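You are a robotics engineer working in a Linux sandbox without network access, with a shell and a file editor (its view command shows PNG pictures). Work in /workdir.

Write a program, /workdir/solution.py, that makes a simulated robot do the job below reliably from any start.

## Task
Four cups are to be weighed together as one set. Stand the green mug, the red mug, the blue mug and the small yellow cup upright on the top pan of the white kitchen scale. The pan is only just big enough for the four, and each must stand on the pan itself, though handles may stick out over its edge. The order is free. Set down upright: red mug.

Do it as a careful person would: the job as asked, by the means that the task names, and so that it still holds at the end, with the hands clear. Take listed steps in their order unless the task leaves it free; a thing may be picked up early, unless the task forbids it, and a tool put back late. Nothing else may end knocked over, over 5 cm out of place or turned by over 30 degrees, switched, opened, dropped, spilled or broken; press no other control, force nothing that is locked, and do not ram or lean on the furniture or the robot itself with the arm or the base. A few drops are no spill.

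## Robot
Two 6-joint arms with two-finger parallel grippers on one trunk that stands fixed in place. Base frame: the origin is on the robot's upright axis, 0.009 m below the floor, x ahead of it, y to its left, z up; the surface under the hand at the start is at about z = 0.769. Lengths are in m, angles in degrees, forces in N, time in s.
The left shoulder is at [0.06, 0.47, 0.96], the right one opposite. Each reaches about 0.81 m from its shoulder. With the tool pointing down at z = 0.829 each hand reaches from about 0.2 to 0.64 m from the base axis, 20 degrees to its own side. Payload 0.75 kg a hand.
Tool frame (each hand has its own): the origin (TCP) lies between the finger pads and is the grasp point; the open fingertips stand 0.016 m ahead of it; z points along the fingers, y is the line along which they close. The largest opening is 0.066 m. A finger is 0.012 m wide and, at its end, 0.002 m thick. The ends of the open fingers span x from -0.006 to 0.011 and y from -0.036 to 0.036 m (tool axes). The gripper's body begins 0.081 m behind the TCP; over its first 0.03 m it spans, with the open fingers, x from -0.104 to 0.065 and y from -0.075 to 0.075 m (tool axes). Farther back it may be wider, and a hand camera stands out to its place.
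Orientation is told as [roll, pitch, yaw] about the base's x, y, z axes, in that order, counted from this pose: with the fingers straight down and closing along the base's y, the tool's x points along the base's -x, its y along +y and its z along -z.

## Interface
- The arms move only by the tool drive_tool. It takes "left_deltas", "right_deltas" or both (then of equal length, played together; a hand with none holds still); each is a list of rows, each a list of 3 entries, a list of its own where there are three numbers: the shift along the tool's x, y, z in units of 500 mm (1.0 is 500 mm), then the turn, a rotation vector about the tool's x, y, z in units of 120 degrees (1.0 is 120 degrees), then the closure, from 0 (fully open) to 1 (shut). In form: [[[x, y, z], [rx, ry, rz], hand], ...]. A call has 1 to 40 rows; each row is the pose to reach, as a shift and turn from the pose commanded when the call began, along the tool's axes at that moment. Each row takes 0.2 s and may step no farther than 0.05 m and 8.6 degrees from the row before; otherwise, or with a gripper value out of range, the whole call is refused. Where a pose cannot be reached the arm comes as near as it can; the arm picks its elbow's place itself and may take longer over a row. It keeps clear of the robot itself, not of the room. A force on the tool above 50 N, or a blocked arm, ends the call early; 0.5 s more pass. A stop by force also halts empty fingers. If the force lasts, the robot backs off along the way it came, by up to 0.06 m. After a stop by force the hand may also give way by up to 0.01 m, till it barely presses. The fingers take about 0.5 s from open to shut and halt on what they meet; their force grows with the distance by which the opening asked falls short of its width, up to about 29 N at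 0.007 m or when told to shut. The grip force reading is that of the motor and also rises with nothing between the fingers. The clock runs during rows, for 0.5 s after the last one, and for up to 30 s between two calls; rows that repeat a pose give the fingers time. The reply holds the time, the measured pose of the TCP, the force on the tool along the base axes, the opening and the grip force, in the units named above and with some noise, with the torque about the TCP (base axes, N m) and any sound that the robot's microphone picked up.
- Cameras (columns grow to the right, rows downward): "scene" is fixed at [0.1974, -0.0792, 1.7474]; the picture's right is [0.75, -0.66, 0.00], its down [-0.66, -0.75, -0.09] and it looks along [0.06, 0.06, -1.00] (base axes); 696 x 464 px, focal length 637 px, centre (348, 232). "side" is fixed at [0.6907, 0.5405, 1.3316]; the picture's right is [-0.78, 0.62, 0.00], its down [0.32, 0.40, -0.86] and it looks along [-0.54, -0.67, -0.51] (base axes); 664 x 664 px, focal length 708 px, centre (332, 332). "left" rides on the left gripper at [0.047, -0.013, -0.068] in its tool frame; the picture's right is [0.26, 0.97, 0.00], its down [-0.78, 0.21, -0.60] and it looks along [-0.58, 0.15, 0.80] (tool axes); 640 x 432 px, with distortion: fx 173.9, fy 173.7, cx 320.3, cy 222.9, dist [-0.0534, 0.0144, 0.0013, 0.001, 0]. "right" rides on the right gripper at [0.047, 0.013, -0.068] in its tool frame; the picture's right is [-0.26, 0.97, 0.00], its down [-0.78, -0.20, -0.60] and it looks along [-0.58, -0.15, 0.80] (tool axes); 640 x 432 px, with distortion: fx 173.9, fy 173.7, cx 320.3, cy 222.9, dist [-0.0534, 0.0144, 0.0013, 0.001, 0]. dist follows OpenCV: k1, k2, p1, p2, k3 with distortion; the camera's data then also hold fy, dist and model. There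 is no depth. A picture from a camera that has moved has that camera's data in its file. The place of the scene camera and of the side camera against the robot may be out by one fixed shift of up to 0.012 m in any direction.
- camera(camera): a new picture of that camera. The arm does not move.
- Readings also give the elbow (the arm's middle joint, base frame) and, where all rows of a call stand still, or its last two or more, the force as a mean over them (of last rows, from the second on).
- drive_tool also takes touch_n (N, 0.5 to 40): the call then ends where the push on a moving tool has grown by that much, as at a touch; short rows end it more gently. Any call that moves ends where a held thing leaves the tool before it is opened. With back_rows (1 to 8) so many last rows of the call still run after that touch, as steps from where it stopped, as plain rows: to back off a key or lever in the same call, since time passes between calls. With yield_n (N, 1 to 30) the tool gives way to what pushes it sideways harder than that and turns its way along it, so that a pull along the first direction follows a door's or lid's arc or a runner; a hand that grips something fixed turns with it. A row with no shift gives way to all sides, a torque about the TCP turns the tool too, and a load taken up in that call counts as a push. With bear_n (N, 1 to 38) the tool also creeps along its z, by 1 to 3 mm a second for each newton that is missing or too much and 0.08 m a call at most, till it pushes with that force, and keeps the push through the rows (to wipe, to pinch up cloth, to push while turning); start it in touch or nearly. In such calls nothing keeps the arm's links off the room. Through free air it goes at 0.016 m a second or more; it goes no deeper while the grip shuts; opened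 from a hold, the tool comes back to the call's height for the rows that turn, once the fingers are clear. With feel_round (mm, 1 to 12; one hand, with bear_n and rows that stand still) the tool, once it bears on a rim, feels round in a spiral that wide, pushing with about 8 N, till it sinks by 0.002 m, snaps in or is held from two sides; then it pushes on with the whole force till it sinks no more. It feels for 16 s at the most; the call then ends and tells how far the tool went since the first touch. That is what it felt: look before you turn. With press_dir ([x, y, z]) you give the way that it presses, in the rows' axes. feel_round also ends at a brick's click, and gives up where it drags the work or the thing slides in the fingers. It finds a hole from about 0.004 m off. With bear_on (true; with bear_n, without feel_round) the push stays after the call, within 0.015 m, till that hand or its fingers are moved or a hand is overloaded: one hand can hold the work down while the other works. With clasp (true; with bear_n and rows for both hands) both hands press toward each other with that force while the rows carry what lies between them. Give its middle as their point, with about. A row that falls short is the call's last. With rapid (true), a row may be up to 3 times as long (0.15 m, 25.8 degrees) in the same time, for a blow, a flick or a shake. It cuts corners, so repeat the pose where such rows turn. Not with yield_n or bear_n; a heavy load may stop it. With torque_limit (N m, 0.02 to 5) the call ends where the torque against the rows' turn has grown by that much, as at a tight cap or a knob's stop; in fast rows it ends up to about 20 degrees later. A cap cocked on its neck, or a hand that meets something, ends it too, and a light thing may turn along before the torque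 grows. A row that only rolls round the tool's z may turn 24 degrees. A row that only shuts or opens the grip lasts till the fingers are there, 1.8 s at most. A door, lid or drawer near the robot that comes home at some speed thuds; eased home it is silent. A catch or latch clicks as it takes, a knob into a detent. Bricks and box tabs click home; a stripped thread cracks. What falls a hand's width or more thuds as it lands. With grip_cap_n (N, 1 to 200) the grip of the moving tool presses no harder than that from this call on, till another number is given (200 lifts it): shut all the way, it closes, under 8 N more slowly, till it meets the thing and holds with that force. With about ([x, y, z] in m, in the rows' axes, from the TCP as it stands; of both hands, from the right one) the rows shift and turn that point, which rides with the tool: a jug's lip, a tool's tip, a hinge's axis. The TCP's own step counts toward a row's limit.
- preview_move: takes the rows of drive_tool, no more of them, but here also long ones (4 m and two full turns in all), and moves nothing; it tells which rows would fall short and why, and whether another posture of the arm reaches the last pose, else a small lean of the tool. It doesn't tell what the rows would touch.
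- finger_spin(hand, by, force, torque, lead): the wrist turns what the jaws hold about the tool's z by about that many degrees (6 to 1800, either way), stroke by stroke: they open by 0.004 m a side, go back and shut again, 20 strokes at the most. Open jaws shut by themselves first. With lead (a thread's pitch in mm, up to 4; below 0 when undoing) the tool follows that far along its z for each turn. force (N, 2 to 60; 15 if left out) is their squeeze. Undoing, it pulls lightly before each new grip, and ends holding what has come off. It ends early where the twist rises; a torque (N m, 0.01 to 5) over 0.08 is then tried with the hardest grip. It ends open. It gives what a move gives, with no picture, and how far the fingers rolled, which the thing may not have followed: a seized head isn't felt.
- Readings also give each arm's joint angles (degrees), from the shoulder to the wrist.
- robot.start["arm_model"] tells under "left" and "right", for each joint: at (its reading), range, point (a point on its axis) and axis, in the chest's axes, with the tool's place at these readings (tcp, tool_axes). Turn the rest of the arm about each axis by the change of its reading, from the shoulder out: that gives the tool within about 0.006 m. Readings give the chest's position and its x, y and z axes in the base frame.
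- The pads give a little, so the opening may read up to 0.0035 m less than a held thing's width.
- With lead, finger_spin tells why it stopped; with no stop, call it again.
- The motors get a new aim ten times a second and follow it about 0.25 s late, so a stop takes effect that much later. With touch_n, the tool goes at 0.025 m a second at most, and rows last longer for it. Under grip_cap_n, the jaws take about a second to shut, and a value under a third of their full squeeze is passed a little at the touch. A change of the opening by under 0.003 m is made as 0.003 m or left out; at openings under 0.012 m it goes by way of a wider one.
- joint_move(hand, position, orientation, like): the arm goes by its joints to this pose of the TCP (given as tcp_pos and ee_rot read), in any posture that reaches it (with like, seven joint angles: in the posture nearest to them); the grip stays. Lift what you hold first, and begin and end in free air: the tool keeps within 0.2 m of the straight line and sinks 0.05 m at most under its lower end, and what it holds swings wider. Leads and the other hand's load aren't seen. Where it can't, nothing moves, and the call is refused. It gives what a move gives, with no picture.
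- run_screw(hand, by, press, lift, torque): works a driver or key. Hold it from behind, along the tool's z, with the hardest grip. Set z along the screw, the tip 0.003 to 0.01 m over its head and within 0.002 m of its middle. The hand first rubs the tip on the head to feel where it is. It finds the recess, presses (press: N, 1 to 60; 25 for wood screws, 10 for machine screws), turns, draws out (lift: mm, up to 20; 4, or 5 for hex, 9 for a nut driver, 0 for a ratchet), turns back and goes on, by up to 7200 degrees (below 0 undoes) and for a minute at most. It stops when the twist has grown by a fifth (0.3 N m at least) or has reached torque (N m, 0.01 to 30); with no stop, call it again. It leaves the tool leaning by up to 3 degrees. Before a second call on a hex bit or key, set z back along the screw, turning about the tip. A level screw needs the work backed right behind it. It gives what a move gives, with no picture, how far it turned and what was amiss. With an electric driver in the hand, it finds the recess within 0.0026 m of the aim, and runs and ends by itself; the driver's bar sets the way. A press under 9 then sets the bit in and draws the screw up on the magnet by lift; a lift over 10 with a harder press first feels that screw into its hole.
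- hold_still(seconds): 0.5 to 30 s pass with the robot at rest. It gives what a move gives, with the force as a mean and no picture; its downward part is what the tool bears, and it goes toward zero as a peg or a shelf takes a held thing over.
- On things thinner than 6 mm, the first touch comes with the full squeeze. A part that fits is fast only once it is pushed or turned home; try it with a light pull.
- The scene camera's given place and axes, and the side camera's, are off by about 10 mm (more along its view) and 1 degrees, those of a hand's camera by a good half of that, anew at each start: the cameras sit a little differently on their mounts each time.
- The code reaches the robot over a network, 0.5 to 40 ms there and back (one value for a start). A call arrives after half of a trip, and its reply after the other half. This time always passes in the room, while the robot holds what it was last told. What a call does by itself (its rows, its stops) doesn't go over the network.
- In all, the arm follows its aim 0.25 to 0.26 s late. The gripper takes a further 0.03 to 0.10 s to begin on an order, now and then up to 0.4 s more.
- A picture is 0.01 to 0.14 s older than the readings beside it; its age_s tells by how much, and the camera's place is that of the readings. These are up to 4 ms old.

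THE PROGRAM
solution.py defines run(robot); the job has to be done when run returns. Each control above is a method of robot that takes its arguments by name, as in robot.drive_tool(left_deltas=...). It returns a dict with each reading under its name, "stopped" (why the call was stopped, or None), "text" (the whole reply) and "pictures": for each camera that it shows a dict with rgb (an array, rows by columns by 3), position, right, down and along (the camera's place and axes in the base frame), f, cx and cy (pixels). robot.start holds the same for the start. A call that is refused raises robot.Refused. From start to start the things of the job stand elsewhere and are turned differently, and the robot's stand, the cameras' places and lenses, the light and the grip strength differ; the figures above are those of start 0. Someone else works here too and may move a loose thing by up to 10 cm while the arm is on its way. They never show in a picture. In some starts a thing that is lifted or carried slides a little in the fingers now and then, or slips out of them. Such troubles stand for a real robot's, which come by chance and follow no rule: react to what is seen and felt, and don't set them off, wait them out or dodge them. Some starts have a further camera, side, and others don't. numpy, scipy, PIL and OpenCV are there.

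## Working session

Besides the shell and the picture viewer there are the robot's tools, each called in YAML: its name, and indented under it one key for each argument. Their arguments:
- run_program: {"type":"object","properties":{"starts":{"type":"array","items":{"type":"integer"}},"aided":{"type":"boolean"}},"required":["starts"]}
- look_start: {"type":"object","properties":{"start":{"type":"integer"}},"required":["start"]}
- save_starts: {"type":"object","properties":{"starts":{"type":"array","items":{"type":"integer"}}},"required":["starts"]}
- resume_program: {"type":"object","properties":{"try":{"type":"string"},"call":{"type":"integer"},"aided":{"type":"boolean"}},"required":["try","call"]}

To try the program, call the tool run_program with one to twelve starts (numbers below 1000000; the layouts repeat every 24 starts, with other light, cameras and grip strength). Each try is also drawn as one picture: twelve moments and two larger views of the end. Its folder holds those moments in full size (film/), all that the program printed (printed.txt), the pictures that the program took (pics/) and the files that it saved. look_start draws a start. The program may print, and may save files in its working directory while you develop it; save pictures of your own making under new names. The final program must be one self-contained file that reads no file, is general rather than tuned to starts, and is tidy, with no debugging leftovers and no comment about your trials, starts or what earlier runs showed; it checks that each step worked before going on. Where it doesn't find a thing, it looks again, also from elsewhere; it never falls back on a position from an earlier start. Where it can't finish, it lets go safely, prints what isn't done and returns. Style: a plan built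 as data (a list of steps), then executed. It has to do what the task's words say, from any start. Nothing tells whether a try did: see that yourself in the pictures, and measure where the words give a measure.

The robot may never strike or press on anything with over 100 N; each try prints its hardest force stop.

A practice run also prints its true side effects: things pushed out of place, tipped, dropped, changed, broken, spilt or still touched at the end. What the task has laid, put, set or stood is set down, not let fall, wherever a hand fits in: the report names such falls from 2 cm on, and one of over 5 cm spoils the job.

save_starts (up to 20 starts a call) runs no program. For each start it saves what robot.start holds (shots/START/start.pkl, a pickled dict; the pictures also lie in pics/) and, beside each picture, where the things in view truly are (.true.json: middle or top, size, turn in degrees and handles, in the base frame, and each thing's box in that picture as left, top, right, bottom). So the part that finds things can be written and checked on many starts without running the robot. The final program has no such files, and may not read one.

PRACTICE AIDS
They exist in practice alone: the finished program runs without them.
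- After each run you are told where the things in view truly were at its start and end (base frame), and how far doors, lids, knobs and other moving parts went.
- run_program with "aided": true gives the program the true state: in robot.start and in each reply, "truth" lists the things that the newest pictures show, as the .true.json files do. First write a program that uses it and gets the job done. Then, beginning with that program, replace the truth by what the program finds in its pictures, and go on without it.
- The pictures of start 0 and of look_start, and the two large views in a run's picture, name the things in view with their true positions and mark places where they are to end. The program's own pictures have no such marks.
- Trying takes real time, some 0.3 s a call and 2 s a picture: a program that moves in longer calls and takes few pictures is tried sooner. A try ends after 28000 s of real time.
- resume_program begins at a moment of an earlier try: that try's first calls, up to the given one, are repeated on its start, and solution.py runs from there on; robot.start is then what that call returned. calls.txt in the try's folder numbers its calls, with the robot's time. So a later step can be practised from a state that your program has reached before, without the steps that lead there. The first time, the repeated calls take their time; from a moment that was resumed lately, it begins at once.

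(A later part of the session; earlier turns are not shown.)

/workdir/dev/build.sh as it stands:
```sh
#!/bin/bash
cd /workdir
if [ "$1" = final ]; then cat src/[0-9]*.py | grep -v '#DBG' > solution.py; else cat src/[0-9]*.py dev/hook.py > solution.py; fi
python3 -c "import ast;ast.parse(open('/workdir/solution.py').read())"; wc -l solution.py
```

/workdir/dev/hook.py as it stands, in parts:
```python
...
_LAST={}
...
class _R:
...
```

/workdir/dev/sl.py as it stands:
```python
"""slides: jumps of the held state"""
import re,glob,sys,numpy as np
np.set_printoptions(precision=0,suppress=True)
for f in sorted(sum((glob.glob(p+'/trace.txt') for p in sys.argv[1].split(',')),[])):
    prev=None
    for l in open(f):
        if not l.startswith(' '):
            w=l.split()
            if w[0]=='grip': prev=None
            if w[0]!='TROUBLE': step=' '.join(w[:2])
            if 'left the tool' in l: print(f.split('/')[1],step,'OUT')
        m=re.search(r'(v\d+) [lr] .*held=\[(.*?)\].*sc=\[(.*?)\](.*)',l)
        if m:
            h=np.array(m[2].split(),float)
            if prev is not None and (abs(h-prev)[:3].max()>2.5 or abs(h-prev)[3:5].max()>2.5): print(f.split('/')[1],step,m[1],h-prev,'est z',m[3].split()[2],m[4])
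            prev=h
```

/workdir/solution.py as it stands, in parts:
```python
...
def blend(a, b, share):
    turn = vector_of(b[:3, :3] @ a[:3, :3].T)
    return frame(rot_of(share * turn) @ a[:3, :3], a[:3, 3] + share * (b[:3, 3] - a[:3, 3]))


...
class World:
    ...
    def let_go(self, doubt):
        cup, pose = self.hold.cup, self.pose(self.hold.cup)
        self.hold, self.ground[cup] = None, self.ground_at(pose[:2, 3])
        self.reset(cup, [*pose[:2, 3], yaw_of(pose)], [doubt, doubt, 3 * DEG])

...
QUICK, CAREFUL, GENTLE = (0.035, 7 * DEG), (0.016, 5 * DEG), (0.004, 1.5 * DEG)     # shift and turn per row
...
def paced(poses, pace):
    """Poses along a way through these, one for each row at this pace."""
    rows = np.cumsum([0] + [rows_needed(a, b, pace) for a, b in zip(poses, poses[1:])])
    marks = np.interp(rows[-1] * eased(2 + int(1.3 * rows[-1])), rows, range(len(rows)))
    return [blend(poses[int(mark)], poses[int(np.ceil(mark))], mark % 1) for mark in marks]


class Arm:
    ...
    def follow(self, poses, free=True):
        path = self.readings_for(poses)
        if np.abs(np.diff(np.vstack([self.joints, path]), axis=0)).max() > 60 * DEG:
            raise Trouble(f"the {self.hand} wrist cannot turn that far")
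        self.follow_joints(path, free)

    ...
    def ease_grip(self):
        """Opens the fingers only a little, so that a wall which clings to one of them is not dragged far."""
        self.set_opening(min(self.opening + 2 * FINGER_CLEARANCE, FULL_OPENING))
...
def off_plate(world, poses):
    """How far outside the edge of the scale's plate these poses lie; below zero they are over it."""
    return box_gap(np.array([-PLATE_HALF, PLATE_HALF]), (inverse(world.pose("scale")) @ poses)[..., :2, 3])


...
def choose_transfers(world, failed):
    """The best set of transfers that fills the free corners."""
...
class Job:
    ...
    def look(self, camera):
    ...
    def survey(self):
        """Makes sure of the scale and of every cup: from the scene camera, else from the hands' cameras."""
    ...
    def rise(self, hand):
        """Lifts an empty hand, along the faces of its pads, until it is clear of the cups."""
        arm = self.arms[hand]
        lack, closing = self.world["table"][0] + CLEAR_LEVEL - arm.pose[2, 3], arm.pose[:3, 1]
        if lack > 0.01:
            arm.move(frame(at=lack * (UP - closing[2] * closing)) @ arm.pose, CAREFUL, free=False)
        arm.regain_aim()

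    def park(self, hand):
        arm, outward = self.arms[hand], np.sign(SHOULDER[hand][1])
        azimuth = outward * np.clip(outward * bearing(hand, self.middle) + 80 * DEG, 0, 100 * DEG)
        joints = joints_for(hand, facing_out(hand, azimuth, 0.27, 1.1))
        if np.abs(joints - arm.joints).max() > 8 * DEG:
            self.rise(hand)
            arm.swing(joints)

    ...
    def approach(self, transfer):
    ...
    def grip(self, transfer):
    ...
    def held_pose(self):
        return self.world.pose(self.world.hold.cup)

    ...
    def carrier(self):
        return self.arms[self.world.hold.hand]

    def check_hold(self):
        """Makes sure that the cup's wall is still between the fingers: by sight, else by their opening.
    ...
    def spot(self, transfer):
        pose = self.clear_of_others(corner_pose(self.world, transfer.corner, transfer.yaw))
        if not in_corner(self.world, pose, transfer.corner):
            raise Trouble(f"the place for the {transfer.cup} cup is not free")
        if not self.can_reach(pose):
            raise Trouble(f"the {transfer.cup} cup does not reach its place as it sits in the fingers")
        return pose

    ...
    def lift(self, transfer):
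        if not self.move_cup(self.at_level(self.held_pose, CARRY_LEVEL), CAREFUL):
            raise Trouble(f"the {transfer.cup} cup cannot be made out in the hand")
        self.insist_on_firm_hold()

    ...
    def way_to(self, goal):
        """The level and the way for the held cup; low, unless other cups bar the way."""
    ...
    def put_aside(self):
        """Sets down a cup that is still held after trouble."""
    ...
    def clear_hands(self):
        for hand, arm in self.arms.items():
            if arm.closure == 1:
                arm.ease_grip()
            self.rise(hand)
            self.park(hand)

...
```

run_program:
  starts: [63,58,77,78,79,80,81,83,84,85,86,88]
  aided: true

```text
start 63: the program ran to its end; ended at 330 s after 172 calls; force stops 0; side effects: none; picture: runs/017_start63/film.png
truly, at the start (base frame, m): weighing cup middle [0.355, 0.105, 0.792], turned -94.0 degrees; kitchen scale pan top [0.507, 0.043, 0.788], turned -4.0 degrees; rinsing mug middle [0.345, -0.052, 0.814], turned -94.0 degrees; mug middle [0.334, -0.202, 0.814], turned -94.0 degrees; mug middle [0.361, 0.239, 0.814], turned -3.0 degrees; kitchen scale middle [0.505, 0.025, 0.779], turned -4.0 degrees; kitchen scale tare button middle [0.554, -0.065, 0.789], slid to -0.0 (shut 0.0, open 0.002)
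truly, at the end (base frame, m): weighing cup middle [0.547, -0.001, 0.813], turned -84.0 degrees; kitchen scale pan top [0.507, 0.043, 0.788], turned -4.0 degrees; rinsing mug middle [0.452, 0.094, 0.835], turned 161.0 degrees; mug middle [0.459, -0.012, 0.835], turned -100.0 degrees; mug middle [0.563, 0.096, 0.835], turned 45.0 degrees; probe thermometer middle [0.538, -0.598, 0.775], turned -94.0 degrees; thermometer button middle [0.544, -0.513, 0.783], slid to -0.0 (shut 0.0, open 0.002)
truly, parts that move: kitchen scale tare button slides from 0 (shut) to 2 (open) mm: -0 at the start, -0 to -0 on the way, -0 at the end; thermometer button slides from 0 (shut) to 2 (open) mm: -0 at the start, -0 to -0 on the way, -0 at the end; heat gun switch slides from 0 (shut) to 10 (open) mm: 0 at the start, 0 to 0 on the way, 0 at the end
Planning anew: the left arm stopped: stopped in row 11 (left hand): the held thing left the tool; the commanded pose is now the measured one
Planning anew: the left arm stopped: stopped in row 8 (left hand): the held thing left the tool; the commanded pose is now the measured one
All four cups stand on the pan.

start 58: the program ran to its end; ended at 264 s after 141 calls; force stops 0; side effects: none; picture: runs/017_start58/film.png
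truly, at the start (base frame, m): weighing cup middle [0.33, 0.081, 0.794], turned 5.0 degrees; kitchen scale pan top [0.517, 0.031, 0.79], turned 5.0 degrees; rinsing mug middle [0.372, -0.088, 0.816], turned -85.0 degrees; mug middle [0.379, -0.213, 0.816], turned -174.0 degrees; mug middle [0.343, 0.237, 0.816], turned 95.0 degrees; kitchen scale tare button middle [0.581, -0.068, 0.791], slid to -0.0 (shut 0.0, open 0.002); kitchen scale middle [0.519, 0.013, 0.781], turned 5.0 degrees; green bowl middle [0.704, -0.091, 0.802], turned -85.0 degrees; cutting mat middle [0.652, 0.035, 0.77], turned -85.0 degrees; white bowl middle [0.71, 0.166, 0.802], turned -85.0 degrees; plastic lump middle [0.676, 0.056, 0.777]; ceramic tile middle [0.702, -0.362, 0.772], turned -80.0 degrees; ball-ended modelling tool middle [0.768, -0.206, 0.776], turned 23.0 degrees
truly, at the end (base frame, m): weighing cup middle [0.564, -0.007, 0.815], turned -20.0 degrees; kitchen scale pan top [0.517, 0.031, 0.79], turned 5.0 degrees; rinsing mug middle [0.572, 0.078, 0.837], turned 5.0 degrees; mug middle [0.477, -0.031, 0.837], turned -101.0 degrees; mug middle [0.466, 0.086, 0.837], turned 110.0 degrees
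truly, parts that move: kitchen scale tare button slides from 0 (shut) to 2 (open) mm: -0 at the start, -0 to -0 on the way, -0 at the end
Planning anew: the green cup has been moved
All four cups stand on the pan.

start 77: the program ran to its end; ended at 229 s after 121 calls; force stops 0; side effects: none; picture: runs/017_start77/film.png
truly, at the start (base frame, m): weighing cup middle [0.241, -0.047, 0.777], turned -97.0 degrees; kitchen scale pan top [0.389, -0.116, 0.773], turned -7.0 degrees; rinsing mug middle [0.223, -0.204, 0.799], turned -97.0 degrees; mug middle [0.226, -0.356, 0.799], turned -98.0 degrees; mug middle [0.26, 0.12, 0.799], turned 83.0 degrees; kitchen scale middle [0.387, -0.134, 0.764], turned -7.0 degrees; kitchen scale tare button middle [0.432, -0.226, 0.774], slid to -0.0 (shut 0.0, open 0.002); green bowl middle [0.548, -0.273, 0.785], turned -97.0 degrees; white bowl middle [0.606, -0.023, 0.785], turned -97.0 degrees; cutting mat middle [0.523, -0.14, 0.753], turned -97.0 degrees; plastic lump middle [0.55, -0.124, 0.76]; ceramic tile middle [0.492, -0.539, 0.755], turned -92.0 degrees; ball-ended modelling tool middle [0.588, -0.399, 0.759], turned 12.0 degrees; thermometer button middle [0.401, -0.673, 0.768], slid to -0.0 (shut 0.0, open 0.002); wooden modelling stick middle [0.667, -0.287, 0.759], turned -73.0 degrees; plastic roller middle [0.717, 0.004, 0.768], turned -105.0 degrees
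truly, at the end (base frame, m): weighing cup middle [0.353, -0.071, 0.798], turned -59.0 degrees; kitchen scale pan top [0.389, -0.116, 0.773], turned -7.0 degrees; rinsing mug middle [0.335, -0.166, 0.82], turned -115.0 degrees; mug middle [0.439, -0.174, 0.82], turned -47.0 degrees; mug middle [0.45, -0.068, 0.82], turned 39.0 degrees; probe thermometer middle [0.392, -0.758, 0.76], turned -97.0 degrees; heat gun middle [0.461, -0.809, 0.781], turned 83.0 degrees; ceramic tile middle [0.492, -0.539, 0.755], turned -92.0 degrees
truly, parts that move: kitchen scale tare button slides from 0 (shut) to 2 (open) mm: -0 at the start, -0 to -0 on the way, -0 at the end; thermometer button slides from 0 (shut) to 2 (open) mm: -0 at the start, -0 to -0 on the way, -0 at the end; heat gun switch slides from 0 (shut) to 10 (open) mm: 0 at the start, 0 to 0 on the way, 0 at the end
All four cups stand on the pan.

start 78: the program ran to its end; ended at 269 s after 151 calls; force stops 0; side effects: none; picture: runs/017_start78/film.png
truly, at the start (base frame, m): weighing cup middle [0.311, -0.085, 0.79], turned -89.0 degrees; kitchen scale pan top [0.475, -0.088, 0.785], turned 2.0 degrees; rinsing mug middle [0.323, -0.198, 0.812], turned -88.0 degrees; mug middle [0.328, -0.348, 0.812], turned -88.0 degrees; mug middle [0.313, 0.127, 0.812], turned 92.0 degrees; kitchen scale middle [0.476, -0.106, 0.776], turned 2.0 degrees; kitchen scale tare button middle [0.533, -0.19, 0.786], slid to -0.0 (shut 0.0, open 0.002); cutting mat middle [0.61, -0.092, 0.766], turned -88.0 degrees; plastic lump middle [0.635, -0.072, 0.772]; white bowl middle [0.676, 0.036, 0.798], turned -88.0 degrees; ceramic tile middle [0.638, -0.491, 0.768], turned -83.0 degrees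; green bowl middle [0.654, -0.22, 0.798], turned -88.0 degrees; thermometer button middle [0.567, -0.637, 0.78], slid to -0.0 (shut 0.0, open 0.002); ball-ended modelling tool middle [0.712, -0.339, 0.772], turned 20.0 degrees
truly, at the end (base frame, m): weighing cup middle [0.432, -0.049, 0.811], turned -74.0 degrees; kitchen scale pan top [0.475, -0.088, 0.785], turned 2.0 degrees; rinsing mug middle [0.422, -0.143, 0.833], turned -133.0 degrees; mug middle [0.53, -0.14, 0.833], turned -43.0 degrees; mug middle [0.527, -0.03, 0.833], turned 52.0 degrees; thermometer button middle [0.567, -0.637, 0.78], slid to -0.0 (shut 0.0, open 0.002)
truly, parts that move: kitchen scale tare button slides from 0 (shut) to 2 (open) mm: -0 at the start, -0 to -0 on the way, -0 at the end; thermometer button slides from 0 (shut) to 2 (open) mm: -0 at the start, -0 to -0 on the way, -0 at the end
Planning anew: the green cup has slid in the fingers
All four cups stand on the pan.

start 79: the program ran to its end; ended at 217 s after 117 calls; force stops 0; side effects: none; picture: runs/017_start79/film.png
truly, at the start (base frame, m): weighing cup middle [0.401, 0.576, 0.785], turned -40.0 degrees; kitchen scale pan top [0.54, 0.662, 0.78], turned 50.0 degrees; rinsing mug middle [0.522, 0.475, 0.807], turned -40.0 degrees; mug middle [0.638, 0.38, 0.807], turned -40.0 degrees; mug middle [0.259, 0.656, 0.807], turned -40.0 degrees; kitchen scale middle [0.554, 0.651, 0.771], turned 50.0 degrees
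truly, at the end (base frame, m): weighing cup middle [0.534, 0.722, 0.806], turned 13.0 degrees; kitchen scale pan top [0.54, 0.662, 0.78], turned 50.0 degrees; rinsing mug middle [0.549, 0.588, 0.828], turned -74.0 degrees; mug middle [0.617, 0.671, 0.828], turned 7.0 degrees; mug middle [0.462, 0.654, 0.828], turned -174.0 degrees
truly, parts that move: kitchen scale tare button slides from 0 (shut) to 2 (open) mm: -0 at the start, -0 to -0 on the way, -0 at the end; thermometer button slides from 0 (shut) to 2 (open) mm: -0 at the start, -0 to -0 on the way, -0 at the end
All four cups stand on the pan.

start 80: the program ran to its end; ended at 227 s after 125 calls; force stops 0; side effects: none; picture: runs/017_start80/film.png
truly, at the start (base frame, m): weighing cup middle [0.29, 0.135, 0.794], turned 1.0 degrees; kitchen scale pan top [0.458, 0.032, 0.789], turned 1.0 degrees; rinsing mug middle [0.304, -0.076, 0.816], turned -89.0 degrees; mug middle [0.306, -0.226, 0.816], turned -89.0 degrees; mug middle [0.3, 0.25, 0.816], turned 91.0 degrees; kitchen scale middle [0.458, 0.014, 0.78], turned 1.0 degrees; kitchen scale tare button middle [0.514, -0.071, 0.791], slid to -0.0 (shut 0.0, open 0.002); green bowl middle [0.635, -0.104, 0.802], turned -89.0 degrees; cutting mat middle [0.593, 0.026, 0.77], turned -89.0 degrees; plastic lump middle [0.618, 0.045, 0.777]; white bowl middle [0.661, 0.152, 0.802], turned -89.0 degrees; ball-ended modelling tool middle [0.691, -0.223, 0.776], turned 19.0 degrees
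truly, at the end (base frame, m): weighing cup middle [0.415, 0.072, 0.815], turned -14.0 degrees; kitchen scale pan top [0.458, 0.032, 0.789], turned 1.0 degrees; rinsing mug middle [0.407, -0.025, 0.837], turned -122.0 degrees; mug middle [0.51, -0.025, 0.837], turned -59.0 degrees; mug middle [0.51, 0.087, 0.837], turned 46.0 degrees; thermometer button middle [0.54, -0.519, 0.785], slid to -0.0 (shut 0.0, open 0.002); probe thermometer middle [0.542, -0.605, 0.776], turned -89.0 degrees; heat gun middle [0.617, -0.646, 0.798], turned 91.0 degrees
truly, parts that move: kitchen scale tare button slides from 0 (shut) to 2 (open) mm: -0 at the start, -0 to -0 on the way, -0 at the end; thermometer button slides from 0 (shut) to 2 (open) mm: -0 at the start, -0 to -0 on the way, -0 at the end
All four cups stand on the pan.

start 81: the program ran to its end; ended at 337 s after 179 calls; force stops 0; side effects: none; picture: runs/017_start81/film.png
truly, at the start (base frame, m): weighing cup middle [0.334, -0.113, 0.785], turned -85.0 degrees; kitchen scale pan top [0.493, -0.151, 0.781], turned 5.0 degrees; rinsing mug middle [0.347, -0.289, 0.807], turned -83.0 degrees; mug middle [0.362, -0.42, 0.807], turned -85.0 degrees; mug middle [0.319, 0.054, 0.807], turned 95.0 degrees; kitchen scale middle [0.495, -0.169, 0.772], turned 5.0 degrees; kitchen scale tare button middle [0.557, -0.249, 0.782], slid to -0.0 (shut 0.0, open 0.002); cutting mat middle [0.628, -0.146, 0.761], turned -85.0 degrees; plastic lump middle [0.652, -0.125, 0.768]; white bowl middle [0.686, -0.015, 0.793], turned -85.0 degrees; green bowl middle [0.68, -0.272, 0.793], turned -85.0 degrees; checked tea towel middle [0.642, 0.28, 0.771], its own corners [[0.521, 0.353, 0.763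], [0.519, 0.343, 0.769], [0.514, 0.336, 0.775], [0.531, 0.357, 0.778]], 26% lying open
truly, at the end (base frame, m): weighing cup middle [0.447, -0.113, 0.806], turned -109.0 degrees; kitchen scale pan top [0.493, -0.151, 0.781], turned 5.0 degrees; rinsing mug middle [0.449, -0.211, 0.828], turned -113.0 degrees; mug middle [0.554, -0.198, 0.828], turned -37.0 degrees; mug middle [0.543, -0.09, 0.828], turned 49.0 degrees
truly, parts that move: kitchen scale tare button slides from 0 (shut) to 2 (open) mm: -0 at the start, -0 to -0 on the way, -0 at the end; thermometer button slides from 0 (shut) to 2 (open) mm: -0 at the start, -0 to -0 on the way, -0 at the end
Planning anew: the right hand does not see the red cup
Planning anew: the blue cup has slid in the fingers
Planning anew: the blue cup has slid in the fingers
All four cups stand on the pan.

start 83: the program ran to its end; ended at 256 s after 131 calls; force stops 0; side effects: none; picture: runs/017_start83/film.png
truly, at the start (base frame, m): weighing cup middle [0.348, 0.09, 0.792], turned -172.0 degrees; kitchen scale pan top [0.511, 0.037, 0.788], turned 7.0 degrees; rinsing mug middle [0.358, -0.056, 0.815], turned 97.0 degrees; mug middle [0.388, -0.235, 0.815], turned -83.0 degrees; mug middle [0.331, 0.237, 0.815], turned 97.0 degrees; kitchen scale middle [0.513, 0.02, 0.779], turned 7.0 degrees; kitchen scale tare button middle [0.578, -0.059, 0.789], slid to -0.0 (shut 0.0, open 0.002); cutting mat middle [0.646, 0.046, 0.769], turned -83.0 degrees; plastic lump middle [0.669, 0.067, 0.775]; white bowl middle [0.7, 0.178, 0.8], turned -83.0 degrees; green bowl middle [0.701, -0.079, 0.8], turned -83.0 degrees
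truly, at the end (base frame, m): weighing cup middle [0.559, 0.001, 0.813], turned -164.0 degrees; kitchen scale pan top [0.511, 0.037, 0.788], turned 7.0 degrees; rinsing mug middle [0.458, 0.091, 0.836], turned 112.0 degrees; mug middle [0.466, -0.026, 0.836], turned -114.0 degrees; mug middle [0.553, 0.101, 0.836], turned 68.0 degrees
truly, parts that move: kitchen scale tare button slides from 0 (shut) to 2 (open) mm: -0 at the start, -0 to -0 on the way, -0 at the end; thermometer button slides from 0 (shut) to 2 (open) mm: -0 at the start, -0 to -0 on the way, -0 at the end
Planning anew: the left hand does not see the blue cup
All four cups stand on the pan.

start 84: the program ran to its end; ended at 229 s after 123 calls; force stops 0; side effects: none; picture: runs/017_start84/film.png
truly, at the start (base frame, m): weighing cup middle [0.297, 0.11, 0.791], turned 176.0 degrees; kitchen scale pan top [0.451, 0.017, 0.787], turned -3.0 degrees; rinsing mug middle [0.29, -0.08, 0.813], turned -93.0 degrees; mug middle [0.282, -0.23, 0.813], turned -93.0 degrees; mug middle [0.303, 0.246, 0.813], turned -3.0 degrees; kitchen scale tare button middle [0.5, -0.09, 0.788], slid to -0.0 (shut 0.0, open 0.002); kitchen scale middle [0.45, -0.001, 0.778], turned -3.0 degrees; green bowl middle [0.618, -0.13, 0.799], turned -93.0 degrees; cutting mat middle [0.585, 0.002, 0.767], turned -93.0 degrees; plastic lump middle [0.612, 0.02, 0.774]; white bowl middle [0.661, 0.123, 0.799], turned -93.0 degrees; ball-ended modelling tool middle [0.666, -0.253, 0.773], turned 15.0 degrees; ceramic tile middle [0.579, -0.398, 0.769], turned -88.0 degrees
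truly, at the end (base frame, m): weighing cup middle [0.412, 0.06, 0.812], turned 157.0 degrees; kitchen scale pan top [0.451, 0.017, 0.787], turned -3.0 degrees; rinsing mug middle [0.397, -0.037, 0.834], turned -127.0 degrees; mug middle [0.503, -0.038, 0.834], turned -44.0 degrees; mug middle [0.508, 0.07, 0.834], turned 42.0 degrees; thermometer button middle [0.496, -0.538, 0.782], slid to -0.0 (shut 0.0, open 0.002); probe thermometer middle [0.491, -0.624, 0.774], turned -93.0 degrees; heat gun middle [0.564, -0.67, 0.795], turned 87.0 degrees
truly, parts that move: kitchen scale tare button slides from 0 (shut) to 2 (open) mm: -0 at the start, -0 to -0 on the way, -0 at the end; thermometer button slides from 0 (shut) to 2 (open) mm: -0 at the start, -0 to -0 on the way, -0 at the end
All four cups stand on the pan.

start 85: the program ran to its end; ended at 223 s after 123 calls; force stops 0; side effects: none; picture: runs/017_start85/film.png
truly, at the start (base frame, m): weighing cup middle [0.365, 0.069, 0.792], turned 173.0 degrees; kitchen scale pan top [0.5, 0.012, 0.788], turned -5.0 degrees; rinsing mug middle [0.336, -0.079, 0.814], turned -95.0 degrees; mug middle [0.322, -0.229, 0.814], turned -95.0 degrees; mug middle [0.367, 0.245, 0.814], turned 85.0 degrees; kitchen scale tare button middle [0.545, -0.097, 0.789], slid to -0.0 (shut 0.0, open 0.002); kitchen scale middle [0.499, -0.006, 0.779], turned -5.0 degrees; green bowl middle [0.662, -0.142, 0.8], turned -95.0 degrees; cutting mat middle [0.634, -0.009, 0.768], turned -95.0 degrees
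truly, at the end (base frame, m): weighing cup middle [0.548, 0.049, 0.813], turned -177.0 degrees; kitchen scale pan top [0.5, 0.012, 0.788], turned -5.0 degrees; rinsing mug middle [0.547, -0.051, 0.835], turned -65.0 degrees; mug middle [0.45, -0.039, 0.835], turned -109.0 degrees; mug middle [0.455, 0.074, 0.835], turned 113.0 degrees; thermometer button middle [0.524, -0.545, 0.783], slid to -0.0 (shut 0.0, open 0.002); probe thermometer middle [0.516, -0.63, 0.775], turned -95.0 degrees; heat gun switch middle [0.588, -0.667, 0.829], slid to 0.0 (shut 0.0, open 0.01); heat gun middle [0.586, -0.679, 0.796], turned 85.0 degrees
truly, parts that move: kitchen scale tare button slides from 0 (shut) to 2 (open) mm: -0 at the start, -0 to -0 on the way, -0 at the end; thermometer button slides from 0 (shut) to 2 (open) mm: -0 at the start, -0 to -0 on the way, -0 at the end; heat gun switch slides from 0 (shut) to 10 (open) mm: 0 at the start, 0 to 0 on the way, 0 at the end
All four cups stand on the pan.

start 86: the program ran to its end; ended at 236 s after 133 calls; force stops 0; side effects: none; picture: runs/017_start86/film.png
truly, at the start (base frame, m): weighing cup middle [0.289, 0.02, 0.786], turned -179.0 degrees; kitchen scale pan top [0.433, -0.049, 0.782], turned 0.0 degrees; rinsing mug middle [0.278, -0.156, 0.808], turned -90.0 degrees; mug middle [0.279, -0.306, 0.808], turned -90.0 degrees; mug middle [0.277, 0.17, 0.808], turned 90.0 degrees; kitchen scale middle [0.433, -0.067, 0.773], turned 0.0 degrees; kitchen scale tare button middle [0.488, -0.153, 0.783], slid to -0.0 (shut 0.0, open 0.002); cutting mat middle [0.568, -0.057, 0.762], turned -90.0 degrees; plastic lump middle [0.594, -0.038, 0.769]; green bowl middle [0.609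, -0.187, 0.794], turned -90.0 degrees; white bowl middle [0.637, 0.068, 0.794], turned -90.0 degrees; ball-ended modelling tool middle [0.663, -0.307, 0.768], turned 18.0 degrees; ceramic tile middle [0.584, -0.457, 0.764], turned -85.0 degrees; wooden modelling stick middle [0.728, -0.187, 0.767], turned -66.0 degrees; plastic roller middle [0.745, 0.108, 0.777], turned -99.0 degrees; checked tea towel middle [0.62, 0.367, 0.772], its own corners [[0.505, 0.45, 0.764], [0.503, 0.44, 0.77], [0.497, 0.434, 0.775], [0.516, 0.453, 0.778]], 26% lying open
truly, at the end (base frame, m): weighing cup middle [0.477, -0.008, 0.807], turned 137.0 degrees; kitchen scale pan top [0.433, -0.049, 0.782], turned 0.0 degrees; rinsing mug middle [0.379, -0.105, 0.829], turned -135.0 degrees; mug middle [0.488, -0.103, 0.829], turned -44.0 degrees; mug middle [0.389, 0.009, 0.829], turned 105.0 degrees; probe thermometer middle [0.51, -0.687, 0.769], turned -90.0 degrees; heat gun middle [0.585, -0.729, 0.79], turned 90.0 degrees
truly, parts that move: kitchen scale tare button slides from 0 (shut) to 2 (open) mm: -0 at the start, -0 to -0 on the way, -0 at the end; thermometer button slides from 0 (shut) to 2 (open) mm: -0 at the start, -0 to -0 on the way, -0 at the end
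All four cups stand on the pan.

start 88: the program ran to its end; ended at 229 s after 131 calls; force stops 0; side effects: none; picture: runs/017_start88/film.png
truly, at the start (base frame, m): weighing cup middle [0.279, 0.05, 0.783], turned -84.0 degrees; kitchen scale pan top [0.439, 0.015, 0.779], turned 6.0 degrees; rinsing mug middle [0.295, -0.107, 0.805], turned -84.0 degrees; mug middle [0.307, -0.316, 0.805], turned 97.0 degrees; mug middle [0.262, 0.217, 0.805], turned 96.0 degrees; kitchen scale tare button middle [0.504, -0.083, 0.78], slid to -0.0 (shut 0.0, open 0.002); kitchen scale middle [0.44, -0.003, 0.77], turned 6.0 degrees; green bowl middle [0.627, -0.105, 0.791], turned -84.0 degrees; cutting mat middle [0.574, 0.021, 0.759], turned -84.0 degrees; plastic lump middle [0.597, 0.042, 0.766]; white bowl middle [0.63, 0.152, 0.791], turned -84.0 degrees; ceramic tile middle [0.63, -0.376, 0.761], turned -79.0 degrees; ball-ended modelling tool middle [0.693, -0.218, 0.765], turned 24.0 degrees
truly, at the end (base frame, m): weighing cup middle [0.393, 0.049, 0.804], turned -138.0 degrees; kitchen scale pan top [0.439, 0.015, 0.779], turned 6.0 degrees; rinsing mug middle [0.396, -0.048, 0.826], turned -115.0 degrees; mug middle [0.501, -0.023, 0.826], turned -9.0 degrees; mug middle [0.485, 0.077, 0.826], turned 66.0 degrees; probe thermometer middle [0.579, -0.612, 0.766], turned -84.0 degrees
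truly, parts that move: kitchen scale tare button slides from 0 (shut) to 2 (open) mm: -0 at the start, -0 to -0 on the way, -0 at the end; thermometer button slides from 0 (shut) to 2 (open) mm: -0 at the start, -0 to -0 on the way, -0 at the end
All four cups stand on the pan.
```

```bash
cd /workdir && export OMP_NUM_THREADS=1 && cp -r src dev/src_run017; python3 dev/sm.py 'runs/017*'; python3 dev/sl.py 'runs/017*'; python3 dev/go.py 'runs/017*' | grep -v "^mug"; python3 dev/rl.py 'runs/017*' | cut -c1-130 | grep -v "open \[0. 0.\] rise \[0. 0.\]"
```

```text
017_start58 67 looks (44,-42,0|0)w (41,42,0|0)r (-40,-41,0|0)m (-41,42,0|0)m op [4.1, 4.6, 4.3, 5.7] cost ['0.5', '1.0', '2.7', '0.7', '1.2']
017_start63 79 looks (43,-41,0|0)w (-41,42,0|0)r (-42,-40,0|0)m (40,43,0|0)m op [4.9, 4.6, 3.8, 4.6, 4.9] cost ['0.2', '0.1', '0.4', '1.2', '0.7', '1.8']
017_start77 58 looks (-41,40,0|0)w (-42,-39,0|0)r (43,-40,0|0)m (42,42,0|0)m op [5.7, 5.7, 5.4, 3.3] cost ['0.5', '0.5', '0.8', '1.8']
017_start78 73 looks (-42,40,0|0)w (-42,-40,0|0)r (40,-41,0|0)m (42,42,0|0)m op [5.6, 3.7, 5.3, 5.6, 4.0] cost ['0.0', '0.8', '0.0', '0.1', '0.0']
017_start79 56 looks (42,43,0|0)w (-41,-40,0|0)r (43,-41,0|0)m (-43,42,0|0)m op [4.6, 5.0, 5.0, 5.6] cost ['0.0', '0.2', '0.6', '0.4']
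017_start80 60 looks (-42,41,0|0)w (-42,-41,0|0)r (42,-42,0|0)m (40,41,0|0)m op [3.9, 5.3, 3.1, 5.4] cost ['0.7', '1.1', '0.0', '0.8']
017_start81 86 looks (-43,42,0|0)w (-41,-40,0|0)r (43,-40,0|0)m (42,44,0|0)m op [5.3, 4.9, 3.7, 3.7, 4.9, 3.6] cost ['0.5', '0.5', '0.5', '0.6', '0.7', '0.8', '0.0']
017_start83 62 looks (43,-42,0|0)w (-41,43,0|0)r (-43,-42,0|0)m (41,43,0|0)m op [3.2, 5.3, 4.6, 5.5] cost ['0.3', '1.4', '0.3', '1.2', '0.8']
017_start84 59 looks (-41,41,0|0)w (-41,-42,0|0)r (41,-40,0|0)m (41,43,0|0)m op [5.4, 5.3, 3.6, 5.4] cost ['0.2', '1.1', '0.0', '0.2']
017_start85 59 looks (45,41,0|0)w (43,-43,0|0)r (-41,-38,0|0)m (-42,42,0|0)m op [4.1, 6.1, 5.2, 5.8] cost ['0.0', '1.0', '0.2', '1.3']
017_start86 64 looks (44,41,0|0)w (-41,-43,0|0)r (42,-41,0|0)m (-39,41,0|0)m op [5.1, 2.9, 5.1, 5.8] cost ['0.1', '0.4', '0.0', '0.9']
017_start88 63 looks (-42,39,0|0)w (-40,-43,0|0)r (40,-40,0|0)m (43,41,0|0)m op [6.3, 5.6, 4.0, 3.3] cost ['2.2', '0.2', '0.2', '1.2']
017_start58 carry yellow v11 [ 0. -0.  2.  1. -5.  0.] est z 17.9  true=[ 43.7 -40.   13. ] 5
017_start58 lift blue v28 [ 0.  0.  1.  1. -4. -1.] est z 23.5  true=[-156.5  -84.9   19. ] 4
017_start63 carry green OUT
017_start63 lift blue OUT
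017_start63 lift red v68 [ 0.  1.  3. -1. -3.  2.] est z 18.6  true=[-155.  -234.4    7. ] 11
017_start63 lift red v69 [-2. -1. -3. -2. -7. -2.] est z 22.4  true=[-155.  -234.4    7. ] 11
017_start78 lift green v21 [ 6. -0. 27. -2.  4.  3.] est z -1.4  true=[-156.1  202.7   -9. ] 5
017_start81 lift blue v42 [ 3.  0. 21. -2. -0.  3.] est z 4.2  true=[-159.2 -101.9   -1. ] 3
017_start81 lift blue v53 [ 6. -1. 28. -5. -1.  4.] est z -4.8  true=[-155.3  -93.7  -13. ] 5
017_start84 carry green v9 [-0.  0.  0.  1. -3.  0.] est z 26.9  true=[-70.3 138.4  22. ] 3
017_start84 carry red v24 [-1. -0.  0. -0. -3. -0.] est z 26.5  true=[ -67.2 -178.    21. ] 3
yel -25 6 op [3.2 4.  4.3 4.6] rx [3.3 5.2 6.2] ry [1.  4.  6.1] rz [1.5 3.7 4.4]
yel -15 6 op [2.9 3.5 3.8 4. ] rx [2.6 4.1 4.8] ry [1.1 2.  2.4] rz [1.2 1.7 1.9]
017_start58 v006 yellow r -29 1.0 -164 [4.1 4.1 3.8] [ 3.2 -5.8  1.1]
017_start63 v067 red r -19 1.0 -104 [6.1 4.9 4.9] [ -1.2 -10.5  -0.1]
017_start78/v071.pkl open [-1.   0.1] rise [0. 0.] tilt 1 0 dyaw 0.0 op 0.004 lean 17
017_start80/v045.pkl open [-0.1 -1. ] rise [0. 0.] tilt 0 0 dyaw 0.0 op 0.0031 lean 19
017_start84/v043.pkl open [-0.  1.] rise [0. 0.] tilt 1 0 dyaw 0.0 op 0.0036 lean 19
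[ 0.1 -0.1] [0.3 0.6] [1.1 2.1]
```

```bash
cd /workdir && cat > dev/drop.py <<'E'

def run(robot):
    job=Job(_R(robot)); job.clear_hands(); job.survey()
    rng=np.random.default_rng(int(abs(robot.start['left_tcp_pos'][0])*1e4)+int(job.world['scale'][0]*1e4))
    offs=list(rng.permutation([0.004,0.014,0.024])+rng.uniform(-.004,.005,3))
    for t in choose_transfers(job.world,[]):
        if t.cup=='yellow': continue
        try:
            job.approach(t); job.grip(t); job.lift(t)
            level,way=job.way_to(job.spot(t)); way=np.array([blend(a,b,s) for a,b in zip(way,way[1:]) for s in np.arange(0,1,.2)])
            off=offs.pop(); leg=way[:np.argmax(off_plate(job.world,way)<off)+1]
            job.carrier.follow(paced([job.carrier.pose,*(leg@job.grasp)],CAREFUL)); job.check_hold()
            off=off_plate(job.world,job.held_pose); at=job.held_pose[:3,3]
            job.carrier.ease_grip(); job.world.let_go(.015); job.rise(t.hand); job.look(t.hand); job.park(t.hand); job.look('scene')
            m=min((x for x in _LAST['truth'] if 'mug' in x['name']),key=lambda x:np.linalg.norm(x['centre'][:2]-at[:2]))
            print(t.cup,'off',round(off*1e3),'tilt',m['tilt'],'shift',np.round(1e3*(m['centre'][:2]-at[:2])),'v',_N[0],'missing',job.world.missing)
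        except Trouble as e:
            print(e); job.failed.append(t); job.put_aside(); job.clear_hands()
E
cat src/[0-9]*.py dev/hook.py dev/drop.py > solution.py
```

```text
(no output)
```

run_program:
  starts: [48,54,56,60,79]
  aided: true

```text
start 48: the program ran to its end; ended at 163 s after 65 calls; force stops 0; side effects: rinsing mug tipped; mug tipped; mug tipped; picture: runs/018_start48/film.png
truly, at the start (base frame, m): weighing cup middle [0.325, -0.025, 0.794], turned 3.0 degrees; kitchen scale pan top [0.487, -0.036, 0.79], turned 5.0 degrees; rinsing mug middle [0.342, -0.155, 0.817], turned -85.0 degrees; mug middle [0.355, -0.304, 0.817], turned -85.0 degrees; mug middle [0.314, 0.17, 0.817], turned 95.0 degrees; kitchen scale middle [0.489, -0.054, 0.781], turned 5.0 degrees; kitchen scale tare button middle [0.551, -0.134, 0.791], slid to -0.0 (shut 0.0, open 0.002); cutting mat middle [0.622, -0.032, 0.771], turned -85.0 degrees; plastic lump middle [0.646, -0.011, 0.777]; white bowl middle [0.681, 0.099, 0.803], turned -85.0 degrees; green bowl middle [0.674, -0.158, 0.803], turned -85.0 degrees; ceramic tile middle [0.672, -0.429, 0.773], turned -80.0 degrees; ball-ended modelling tool middle [0.738, -0.273, 0.777], turned 23.0 degrees
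truly, at the end (base frame, m): weighing cup middle [0.325, -0.023, 0.794], turned 3.0 degrees; kitchen scale pan top [0.487, -0.035, 0.79], turned 5.0 degrees; rinsing mug middle [0.317, -0.141, 0.8], turned -90.0 degrees; mug middle [0.4, -0.26, 0.801], turned -24.0 degrees; mug middle [0.308, 0.091, 0.8], turned 66.0 degrees
truly, parts that move: kitchen scale tare button slides from 0 (shut) to 2 (open) mm: -0 at the start, -0 to -0 on the way, -0 at the end
red off 15 tilt 90 shift [-68. -82.] v 10 missing {'red'}
blue off 27 tilt 89 shift [-73. -26.] v 18 missing {'red', 'blue'}
green off 3 tilt 89 shift [-95.  32.] v 27 missing {'red', 'blue'}

start 54: the program crashed; ended at 90 s after 31 calls; force stops 1, the hardest at 50 N; side effects: mug is still touched; picture: runs/018_start54/film.png
truly, at the start (base frame, m): weighing cup middle [0.311, -0.085, 0.79], turned -89.0 degrees; kitchen scale pan top [0.475, -0.088, 0.785], turned 2.0 degrees; rinsing mug middle [0.323, -0.198, 0.812], turned -88.0 degrees; mug middle [0.328, -0.348, 0.812], turned -88.0 degrees; mug middle [0.313, 0.127, 0.812], turned 92.0 degrees; kitchen scale middle [0.476, -0.106, 0.776], turned 2.0 degrees; kitchen scale tare button middle [0.533, -0.19, 0.786], slid to -0.0 (shut 0.0, open 0.002); cutting mat middle [0.61, -0.091, 0.766], turned -88.0 degrees; plastic lump middle [0.635, -0.072, 0.772]; white bowl middle [0.676, 0.036, 0.798], turned -88.0 degrees; green bowl middle [0.654, -0.22, 0.798], turned -88.0 degrees; ceramic tile middle [0.638, -0.491, 0.768], turned -83.0 degrees; ball-ended modelling tool middle [0.712, -0.338, 0.772], turned 20.0 degrees
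truly, at the end (base frame, m): weighing cup middle [0.311, -0.085, 0.79], turned -89.0 degrees; kitchen scale pan top [0.475, -0.087, 0.785], turned 2.0 degrees; rinsing mug middle [0.323, -0.198, 0.812], turned -88.0 degrees; mug middle [0.471, -0.222, 0.835], turned -62.0 degrees; mug middle [0.313, 0.127, 0.812], turned 92.0 degrees; kitchen scale middle [0.476, -0.105, 0.776], turned 2.0 degrees; kitchen scale tare button middle [0.533, -0.19, 0.786], slid to -0.0 (shut 0.0, open 0.002); cutting mat middle [0.61, -0.091, 0.766], turned -88.0 degrees; green bowl middle [0.654, -0.22, 0.798], turned -88.0 degrees; plastic lump middle [0.635, -0.072, 0.772]; white bowl middle [0.676, 0.036, 0.798], turned -88.0 degrees; ball-ended modelling tool middle [0.712, -0.338, 0.772], turned 20.0 degrees; wooden modelling stick middle [0.774, -0.216, 0.771], turned -64.0 degrees; ceramic tile middle [0.638, -0.491, 0.768], turned -83.0 degrees; plastic roller middle [0.782, 0.079, 0.781], turned -97.0 degrees
truly, parts that move: kitchen scale tare button slides from 0 (shut) to 2 (open) mm: -0 at the start, -0 to -0 on the way, -0 at the end
job.rise(t.hand); job.look(t.hand); job.park(t.hand); job.look('scene')
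    ~~~~~~~~~~~~~~~~~~~~~^^
  File "solution.py", line 1108, in ease_grip
    self.set_opening(min(self.opening + 2 * FINGER_CLEARANCE, FULL_OPENING))
    ~~~~~~~~~~~~~~~~^^^^^^^^^^^^^^^^^^^^^^^^^^^^^^^^^^^^^^^^^^^^^^^^^^^^^^^^
  File "solution.py", line 1104, in set_opening
    self.send([self.aim] * 3, grip_cap_n=force)
    ~~~~~~~~~^^^^^^^^^^^^^^^^^^^^^^^^^^^^^^^^^^
  File "solution.py", line 1052, in send
    self.take_reply(self.robot.drive_tool(**{self.hand + "_deltas": deltas}, **options))
    ~~~~~~~~~~~~~~~^^^^^^^^^^^^^^^^^^^^^^^^^^^^^^^^^^^^^^^^^^^^^^^^^^^^^^^^^^^^^^^^^^^^^
  File "solution.py", line 1037, in take_reply
    raise Trouble(f"the {self.hand} arm stopped: {why}")
<run_path>.Trouble: the right arm stopped: stopped in row 1 (right hand): the force on the tool passed its limit at 50 N (the readings are from after the stop); the commanded pose is now the measured one

During handling of the above exception, another exception occurred:

Traceback (most recent call last):
  File "solution.py", line 1863, in run
    print(e); job.failed.append(t); job.put_aside(); job.clear_hands()
                                    ~~~~~~~~~~~~~^^
  File "solution.py", line 1828, in g
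    try: return f(self,*a)
                ~^^^^^^^^^
  File "solution.py", line 1741, in put_aside
    self.move_cup(raised(goal, 0.006), GENTLE)
    ~~~~~~~~~~~~~^^^^^^^^^^^^^^^^^^^^^^^^^^^^^
  File "solution.py", line 1573, in move_cup
    self.carrier.move(pose @ self.grasp, pace)
    ~~~~~~~~~~~~~~~~~^^^^^^^^^^^^^^^^^^^^^^^^^
  File "solution.py", line 1083, in move
    self.follow([blend(start, goal, share) for share in eased(2 + int(1.5 * rows_needed(start, goal, pace)))], free)
    ~~~~~~~~~~~^^^^^^^^^^^^^^^^^^^^^^^^^^^^^^^^^^^^^^^^^^^^^^^^^^^^^^^^^^^^^^^^^^^^^^^^^^^^^^^^^^^^^^^^^^^^^^^^^^^^^
  File "solution.py", line 1078, in follow
    self.follow_joints(path, free)
    ~~~~~~~~~~~~~~~~~~^^^^^^^^^^^^
  File "solution.py", line 1821, in _fj2
    try: _fj(self,path,free)
         ~~~^^^^^^^^^^^^^^^^
  File "solution.py", line 1068, in follow_joints
    raise Trouble(f"the {self.hand} arm did not get where it was sent")
<run_path>.Trouble: the right arm did not get where it was sent

start 56: the program ran to its end; ended at 154 s after 65 calls; force stops 0; side effects: rinsing mug tipped; mug tipped; picture: runs/018_start56/film.png
truly, at the start (base frame, m): weighing cup middle [0.29, 0.135, 0.794], turned 1.0 degrees; kitchen scale pan top [0.458, 0.032, 0.789], turned 1.0 degrees; rinsing mug middle [0.304, -0.076, 0.816], turned -89.0 degrees; mug middle [0.306, -0.226, 0.816], turned -89.0 degrees; mug middle [0.3, 0.25, 0.816], turned 91.0 degrees; kitchen scale middle [0.458, 0.014, 0.78], turned 1.0 degrees; kitchen scale tare button middle [0.514, -0.071, 0.791], slid to -0.0 (shut 0.0, open 0.002); cutting mat middle [0.593, 0.026, 0.77], turned -89.0 degrees; green bowl middle [0.635, -0.104, 0.802], turned -89.0 degrees; plastic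 lump middle [0.618, 0.045, 0.777]; ball-ended modelling tool middle [0.691, -0.223, 0.776], turned 19.0 degrees; white bowl middle [0.661, 0.152, 0.802], turned -89.0 degrees; ceramic tile middle [0.614, -0.374, 0.772], turned -84.0 degrees
truly, at the end (base frame, m): weighing cup middle [0.29, 0.135, 0.794], turned 1.0 degrees; kitchen scale pan top [0.458, 0.032, 0.789], turned 1.0 degrees; rinsing mug middle [0.275, -0.053, 0.799], turned -88.0 degrees; mug middle [0.355, -0.19, 0.8], turned -29.0 degrees; mug middle [0.429, 0.173, 0.821], turned 67.0 degrees; thermometer button middle [0.541, -0.519, 0.785], slid to -0.0 (shut 0.0, open 0.002); probe thermometer middle [0.542, -0.605, 0.776], turned -89.0 degrees; heat gun middle [0.617, -0.646, 0.798], turned 91.0 degrees
truly, parts that move: kitchen scale tare button slides from 0 (shut) to 2 (open) mm: -0 at the start, -0 to -0 on the way, -0 at the end; thermometer button slides from 0 (shut) to 2 (open) mm: -0 at the start, -0 to -0 on the way, -0 at the end; heat gun switch slides from 0 (shut) to 10 (open) mm: 0 at the start, 0 to 0 on the way, 0 at the end
green off 14 tilt 21 shift [ 0. 44.] v 10 missing set()
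red off 22 tilt 90 shift [-62. -69.] v 19 missing {'red'}
blue off 2 tilt 89 shift [-99. -25.] v 27 missing {'red', 'blue'}

start 60: the program ran to its end; ended at 134 s after 54 calls; force stops 0; side effects: rinsing mug tipped; mug tipped; picture: runs/018_start60/film.png
truly, at the start (base frame, m): weighing cup middle [0.297, 0.11, 0.791], turned 176.0 degrees; kitchen scale pan top [0.451, 0.017, 0.787], turned -3.0 degrees; rinsing mug middle [0.29, -0.08, 0.813], turned -93.0 degrees; mug middle [0.282, -0.23, 0.813], turned -93.0 degrees; mug middle [0.303, 0.246, 0.813], turned -3.0 degrees; kitchen scale tare button middle [0.5, -0.09, 0.788], slid to -0.0 (shut 0.0, open 0.002); kitchen scale middle [0.45, -0.001, 0.778], turned -3.0 degrees; green bowl middle [0.618, -0.13, 0.799], turned -93.0 degrees; cutting mat middle [0.585, 0.002, 0.767], turned -93.0 degrees; plastic lump middle [0.612, 0.02, 0.774]; ball-ended modelling tool middle [0.666, -0.253, 0.773], turned 15.0 degrees; ceramic tile middle [0.579, -0.398, 0.769], turned -88.0 degrees; wooden modelling stick middle [0.737, -0.136, 0.772], turned -69.0 degrees; thermometer button middle [0.496, -0.538, 0.782], slid to -0.0 (shut 0.0, open 0.002); white bowl middle [0.661, 0.123, 0.799], turned -93.0 degrees
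truly, at the end (base frame, m): weighing cup middle [0.297, 0.11, 0.791], turned 176.0 degrees; kitchen scale pan top [0.451, 0.017, 0.787], turned -3.0 degrees; rinsing mug middle [0.279, -0.073, 0.796], turned -91.0 degrees; mug middle [0.274, -0.296, 0.813], turned -95.0 degrees; mug middle [0.439, 0.204, 0.799], turned 10.0 degrees; thermometer button middle [0.496, -0.538, 0.782], slid to -0.0 (shut 0.0, open 0.002); probe thermometer middle [0.491, -0.624, 0.774], turned -93.0 degrees; heat gun middle [0.564, -0.67, 0.795], turned 87.0 degrees
truly, parts that move: kitchen scale tare button slides from 0 (shut) to 2 (open) mm: -0 at the start, -0 to -0 on the way, -0 at the end; thermometer button slides from 0 (shut) to 2 (open) mm: -0 at the start, -0 to -0 on the way, -0 at the end; heat gun switch slides from 0 (shut) to 10 (open) mm: 0 at the start, 0 to 0 on the way, 0 at the end
green off 2 tilt 89 shift [-8. 91.] v 10 missing {'green'}
the right hand does not see the red cup
blue off 15 tilt 89 shift [-65. -33.] v 21 missing {'blue'}

start 79: the program ran to its end; ended at 132 s after 51 calls; force stops 0; side effects: mug tipped; mug tipped; picture: runs/018_start79/film.png
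truly, at the start (base frame, m): weighing cup middle [0.401, 0.576, 0.785], turned -40.0 degrees; kitchen scale pan top [0.54, 0.662, 0.78], turned 50.0 degrees; rinsing mug middle [0.522, 0.475, 0.807], turned -40.0 degrees; mug middle [0.638, 0.38, 0.807], turned -40.0 degrees; mug middle [0.259, 0.656, 0.807], turned -40.0 degrees; kitchen scale middle [0.554, 0.651, 0.771], turned 50.0 degrees
truly, at the end (base frame, m): weighing cup middle [0.401, 0.576, 0.785], turned -40.0 degrees; kitchen scale pan top [0.54, 0.662, 0.78], turned 50.0 degrees; rinsing mug middle [0.482, 0.497, 0.807], turned -40.0 degrees; mug middle [0.641, 0.456, 0.791], turned 41.0 degrees; mug middle [0.348, 0.721, 0.792], turned -124.0 degrees
truly, parts that move: kitchen scale tare button slides from 0 (shut) to 2 (open) mm: -0 at the start, -0 to -0 on the way, -0 at the end; thermometer button slides from 0 (shut) to 2 (open) mm: -0 at the start, -0 to -0 on the way, -0 at the end
red off 16 tilt 89 shift [ 24. -83.] v 10 missing {'red'}
green off -4 tilt 89 shift [-75.  54.] v 18 missing {'red', 'green'}
the blue cup has been moved
```

```bash
cd /workdir && dev/build.sh final
```

```text
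1778 solution.py
```

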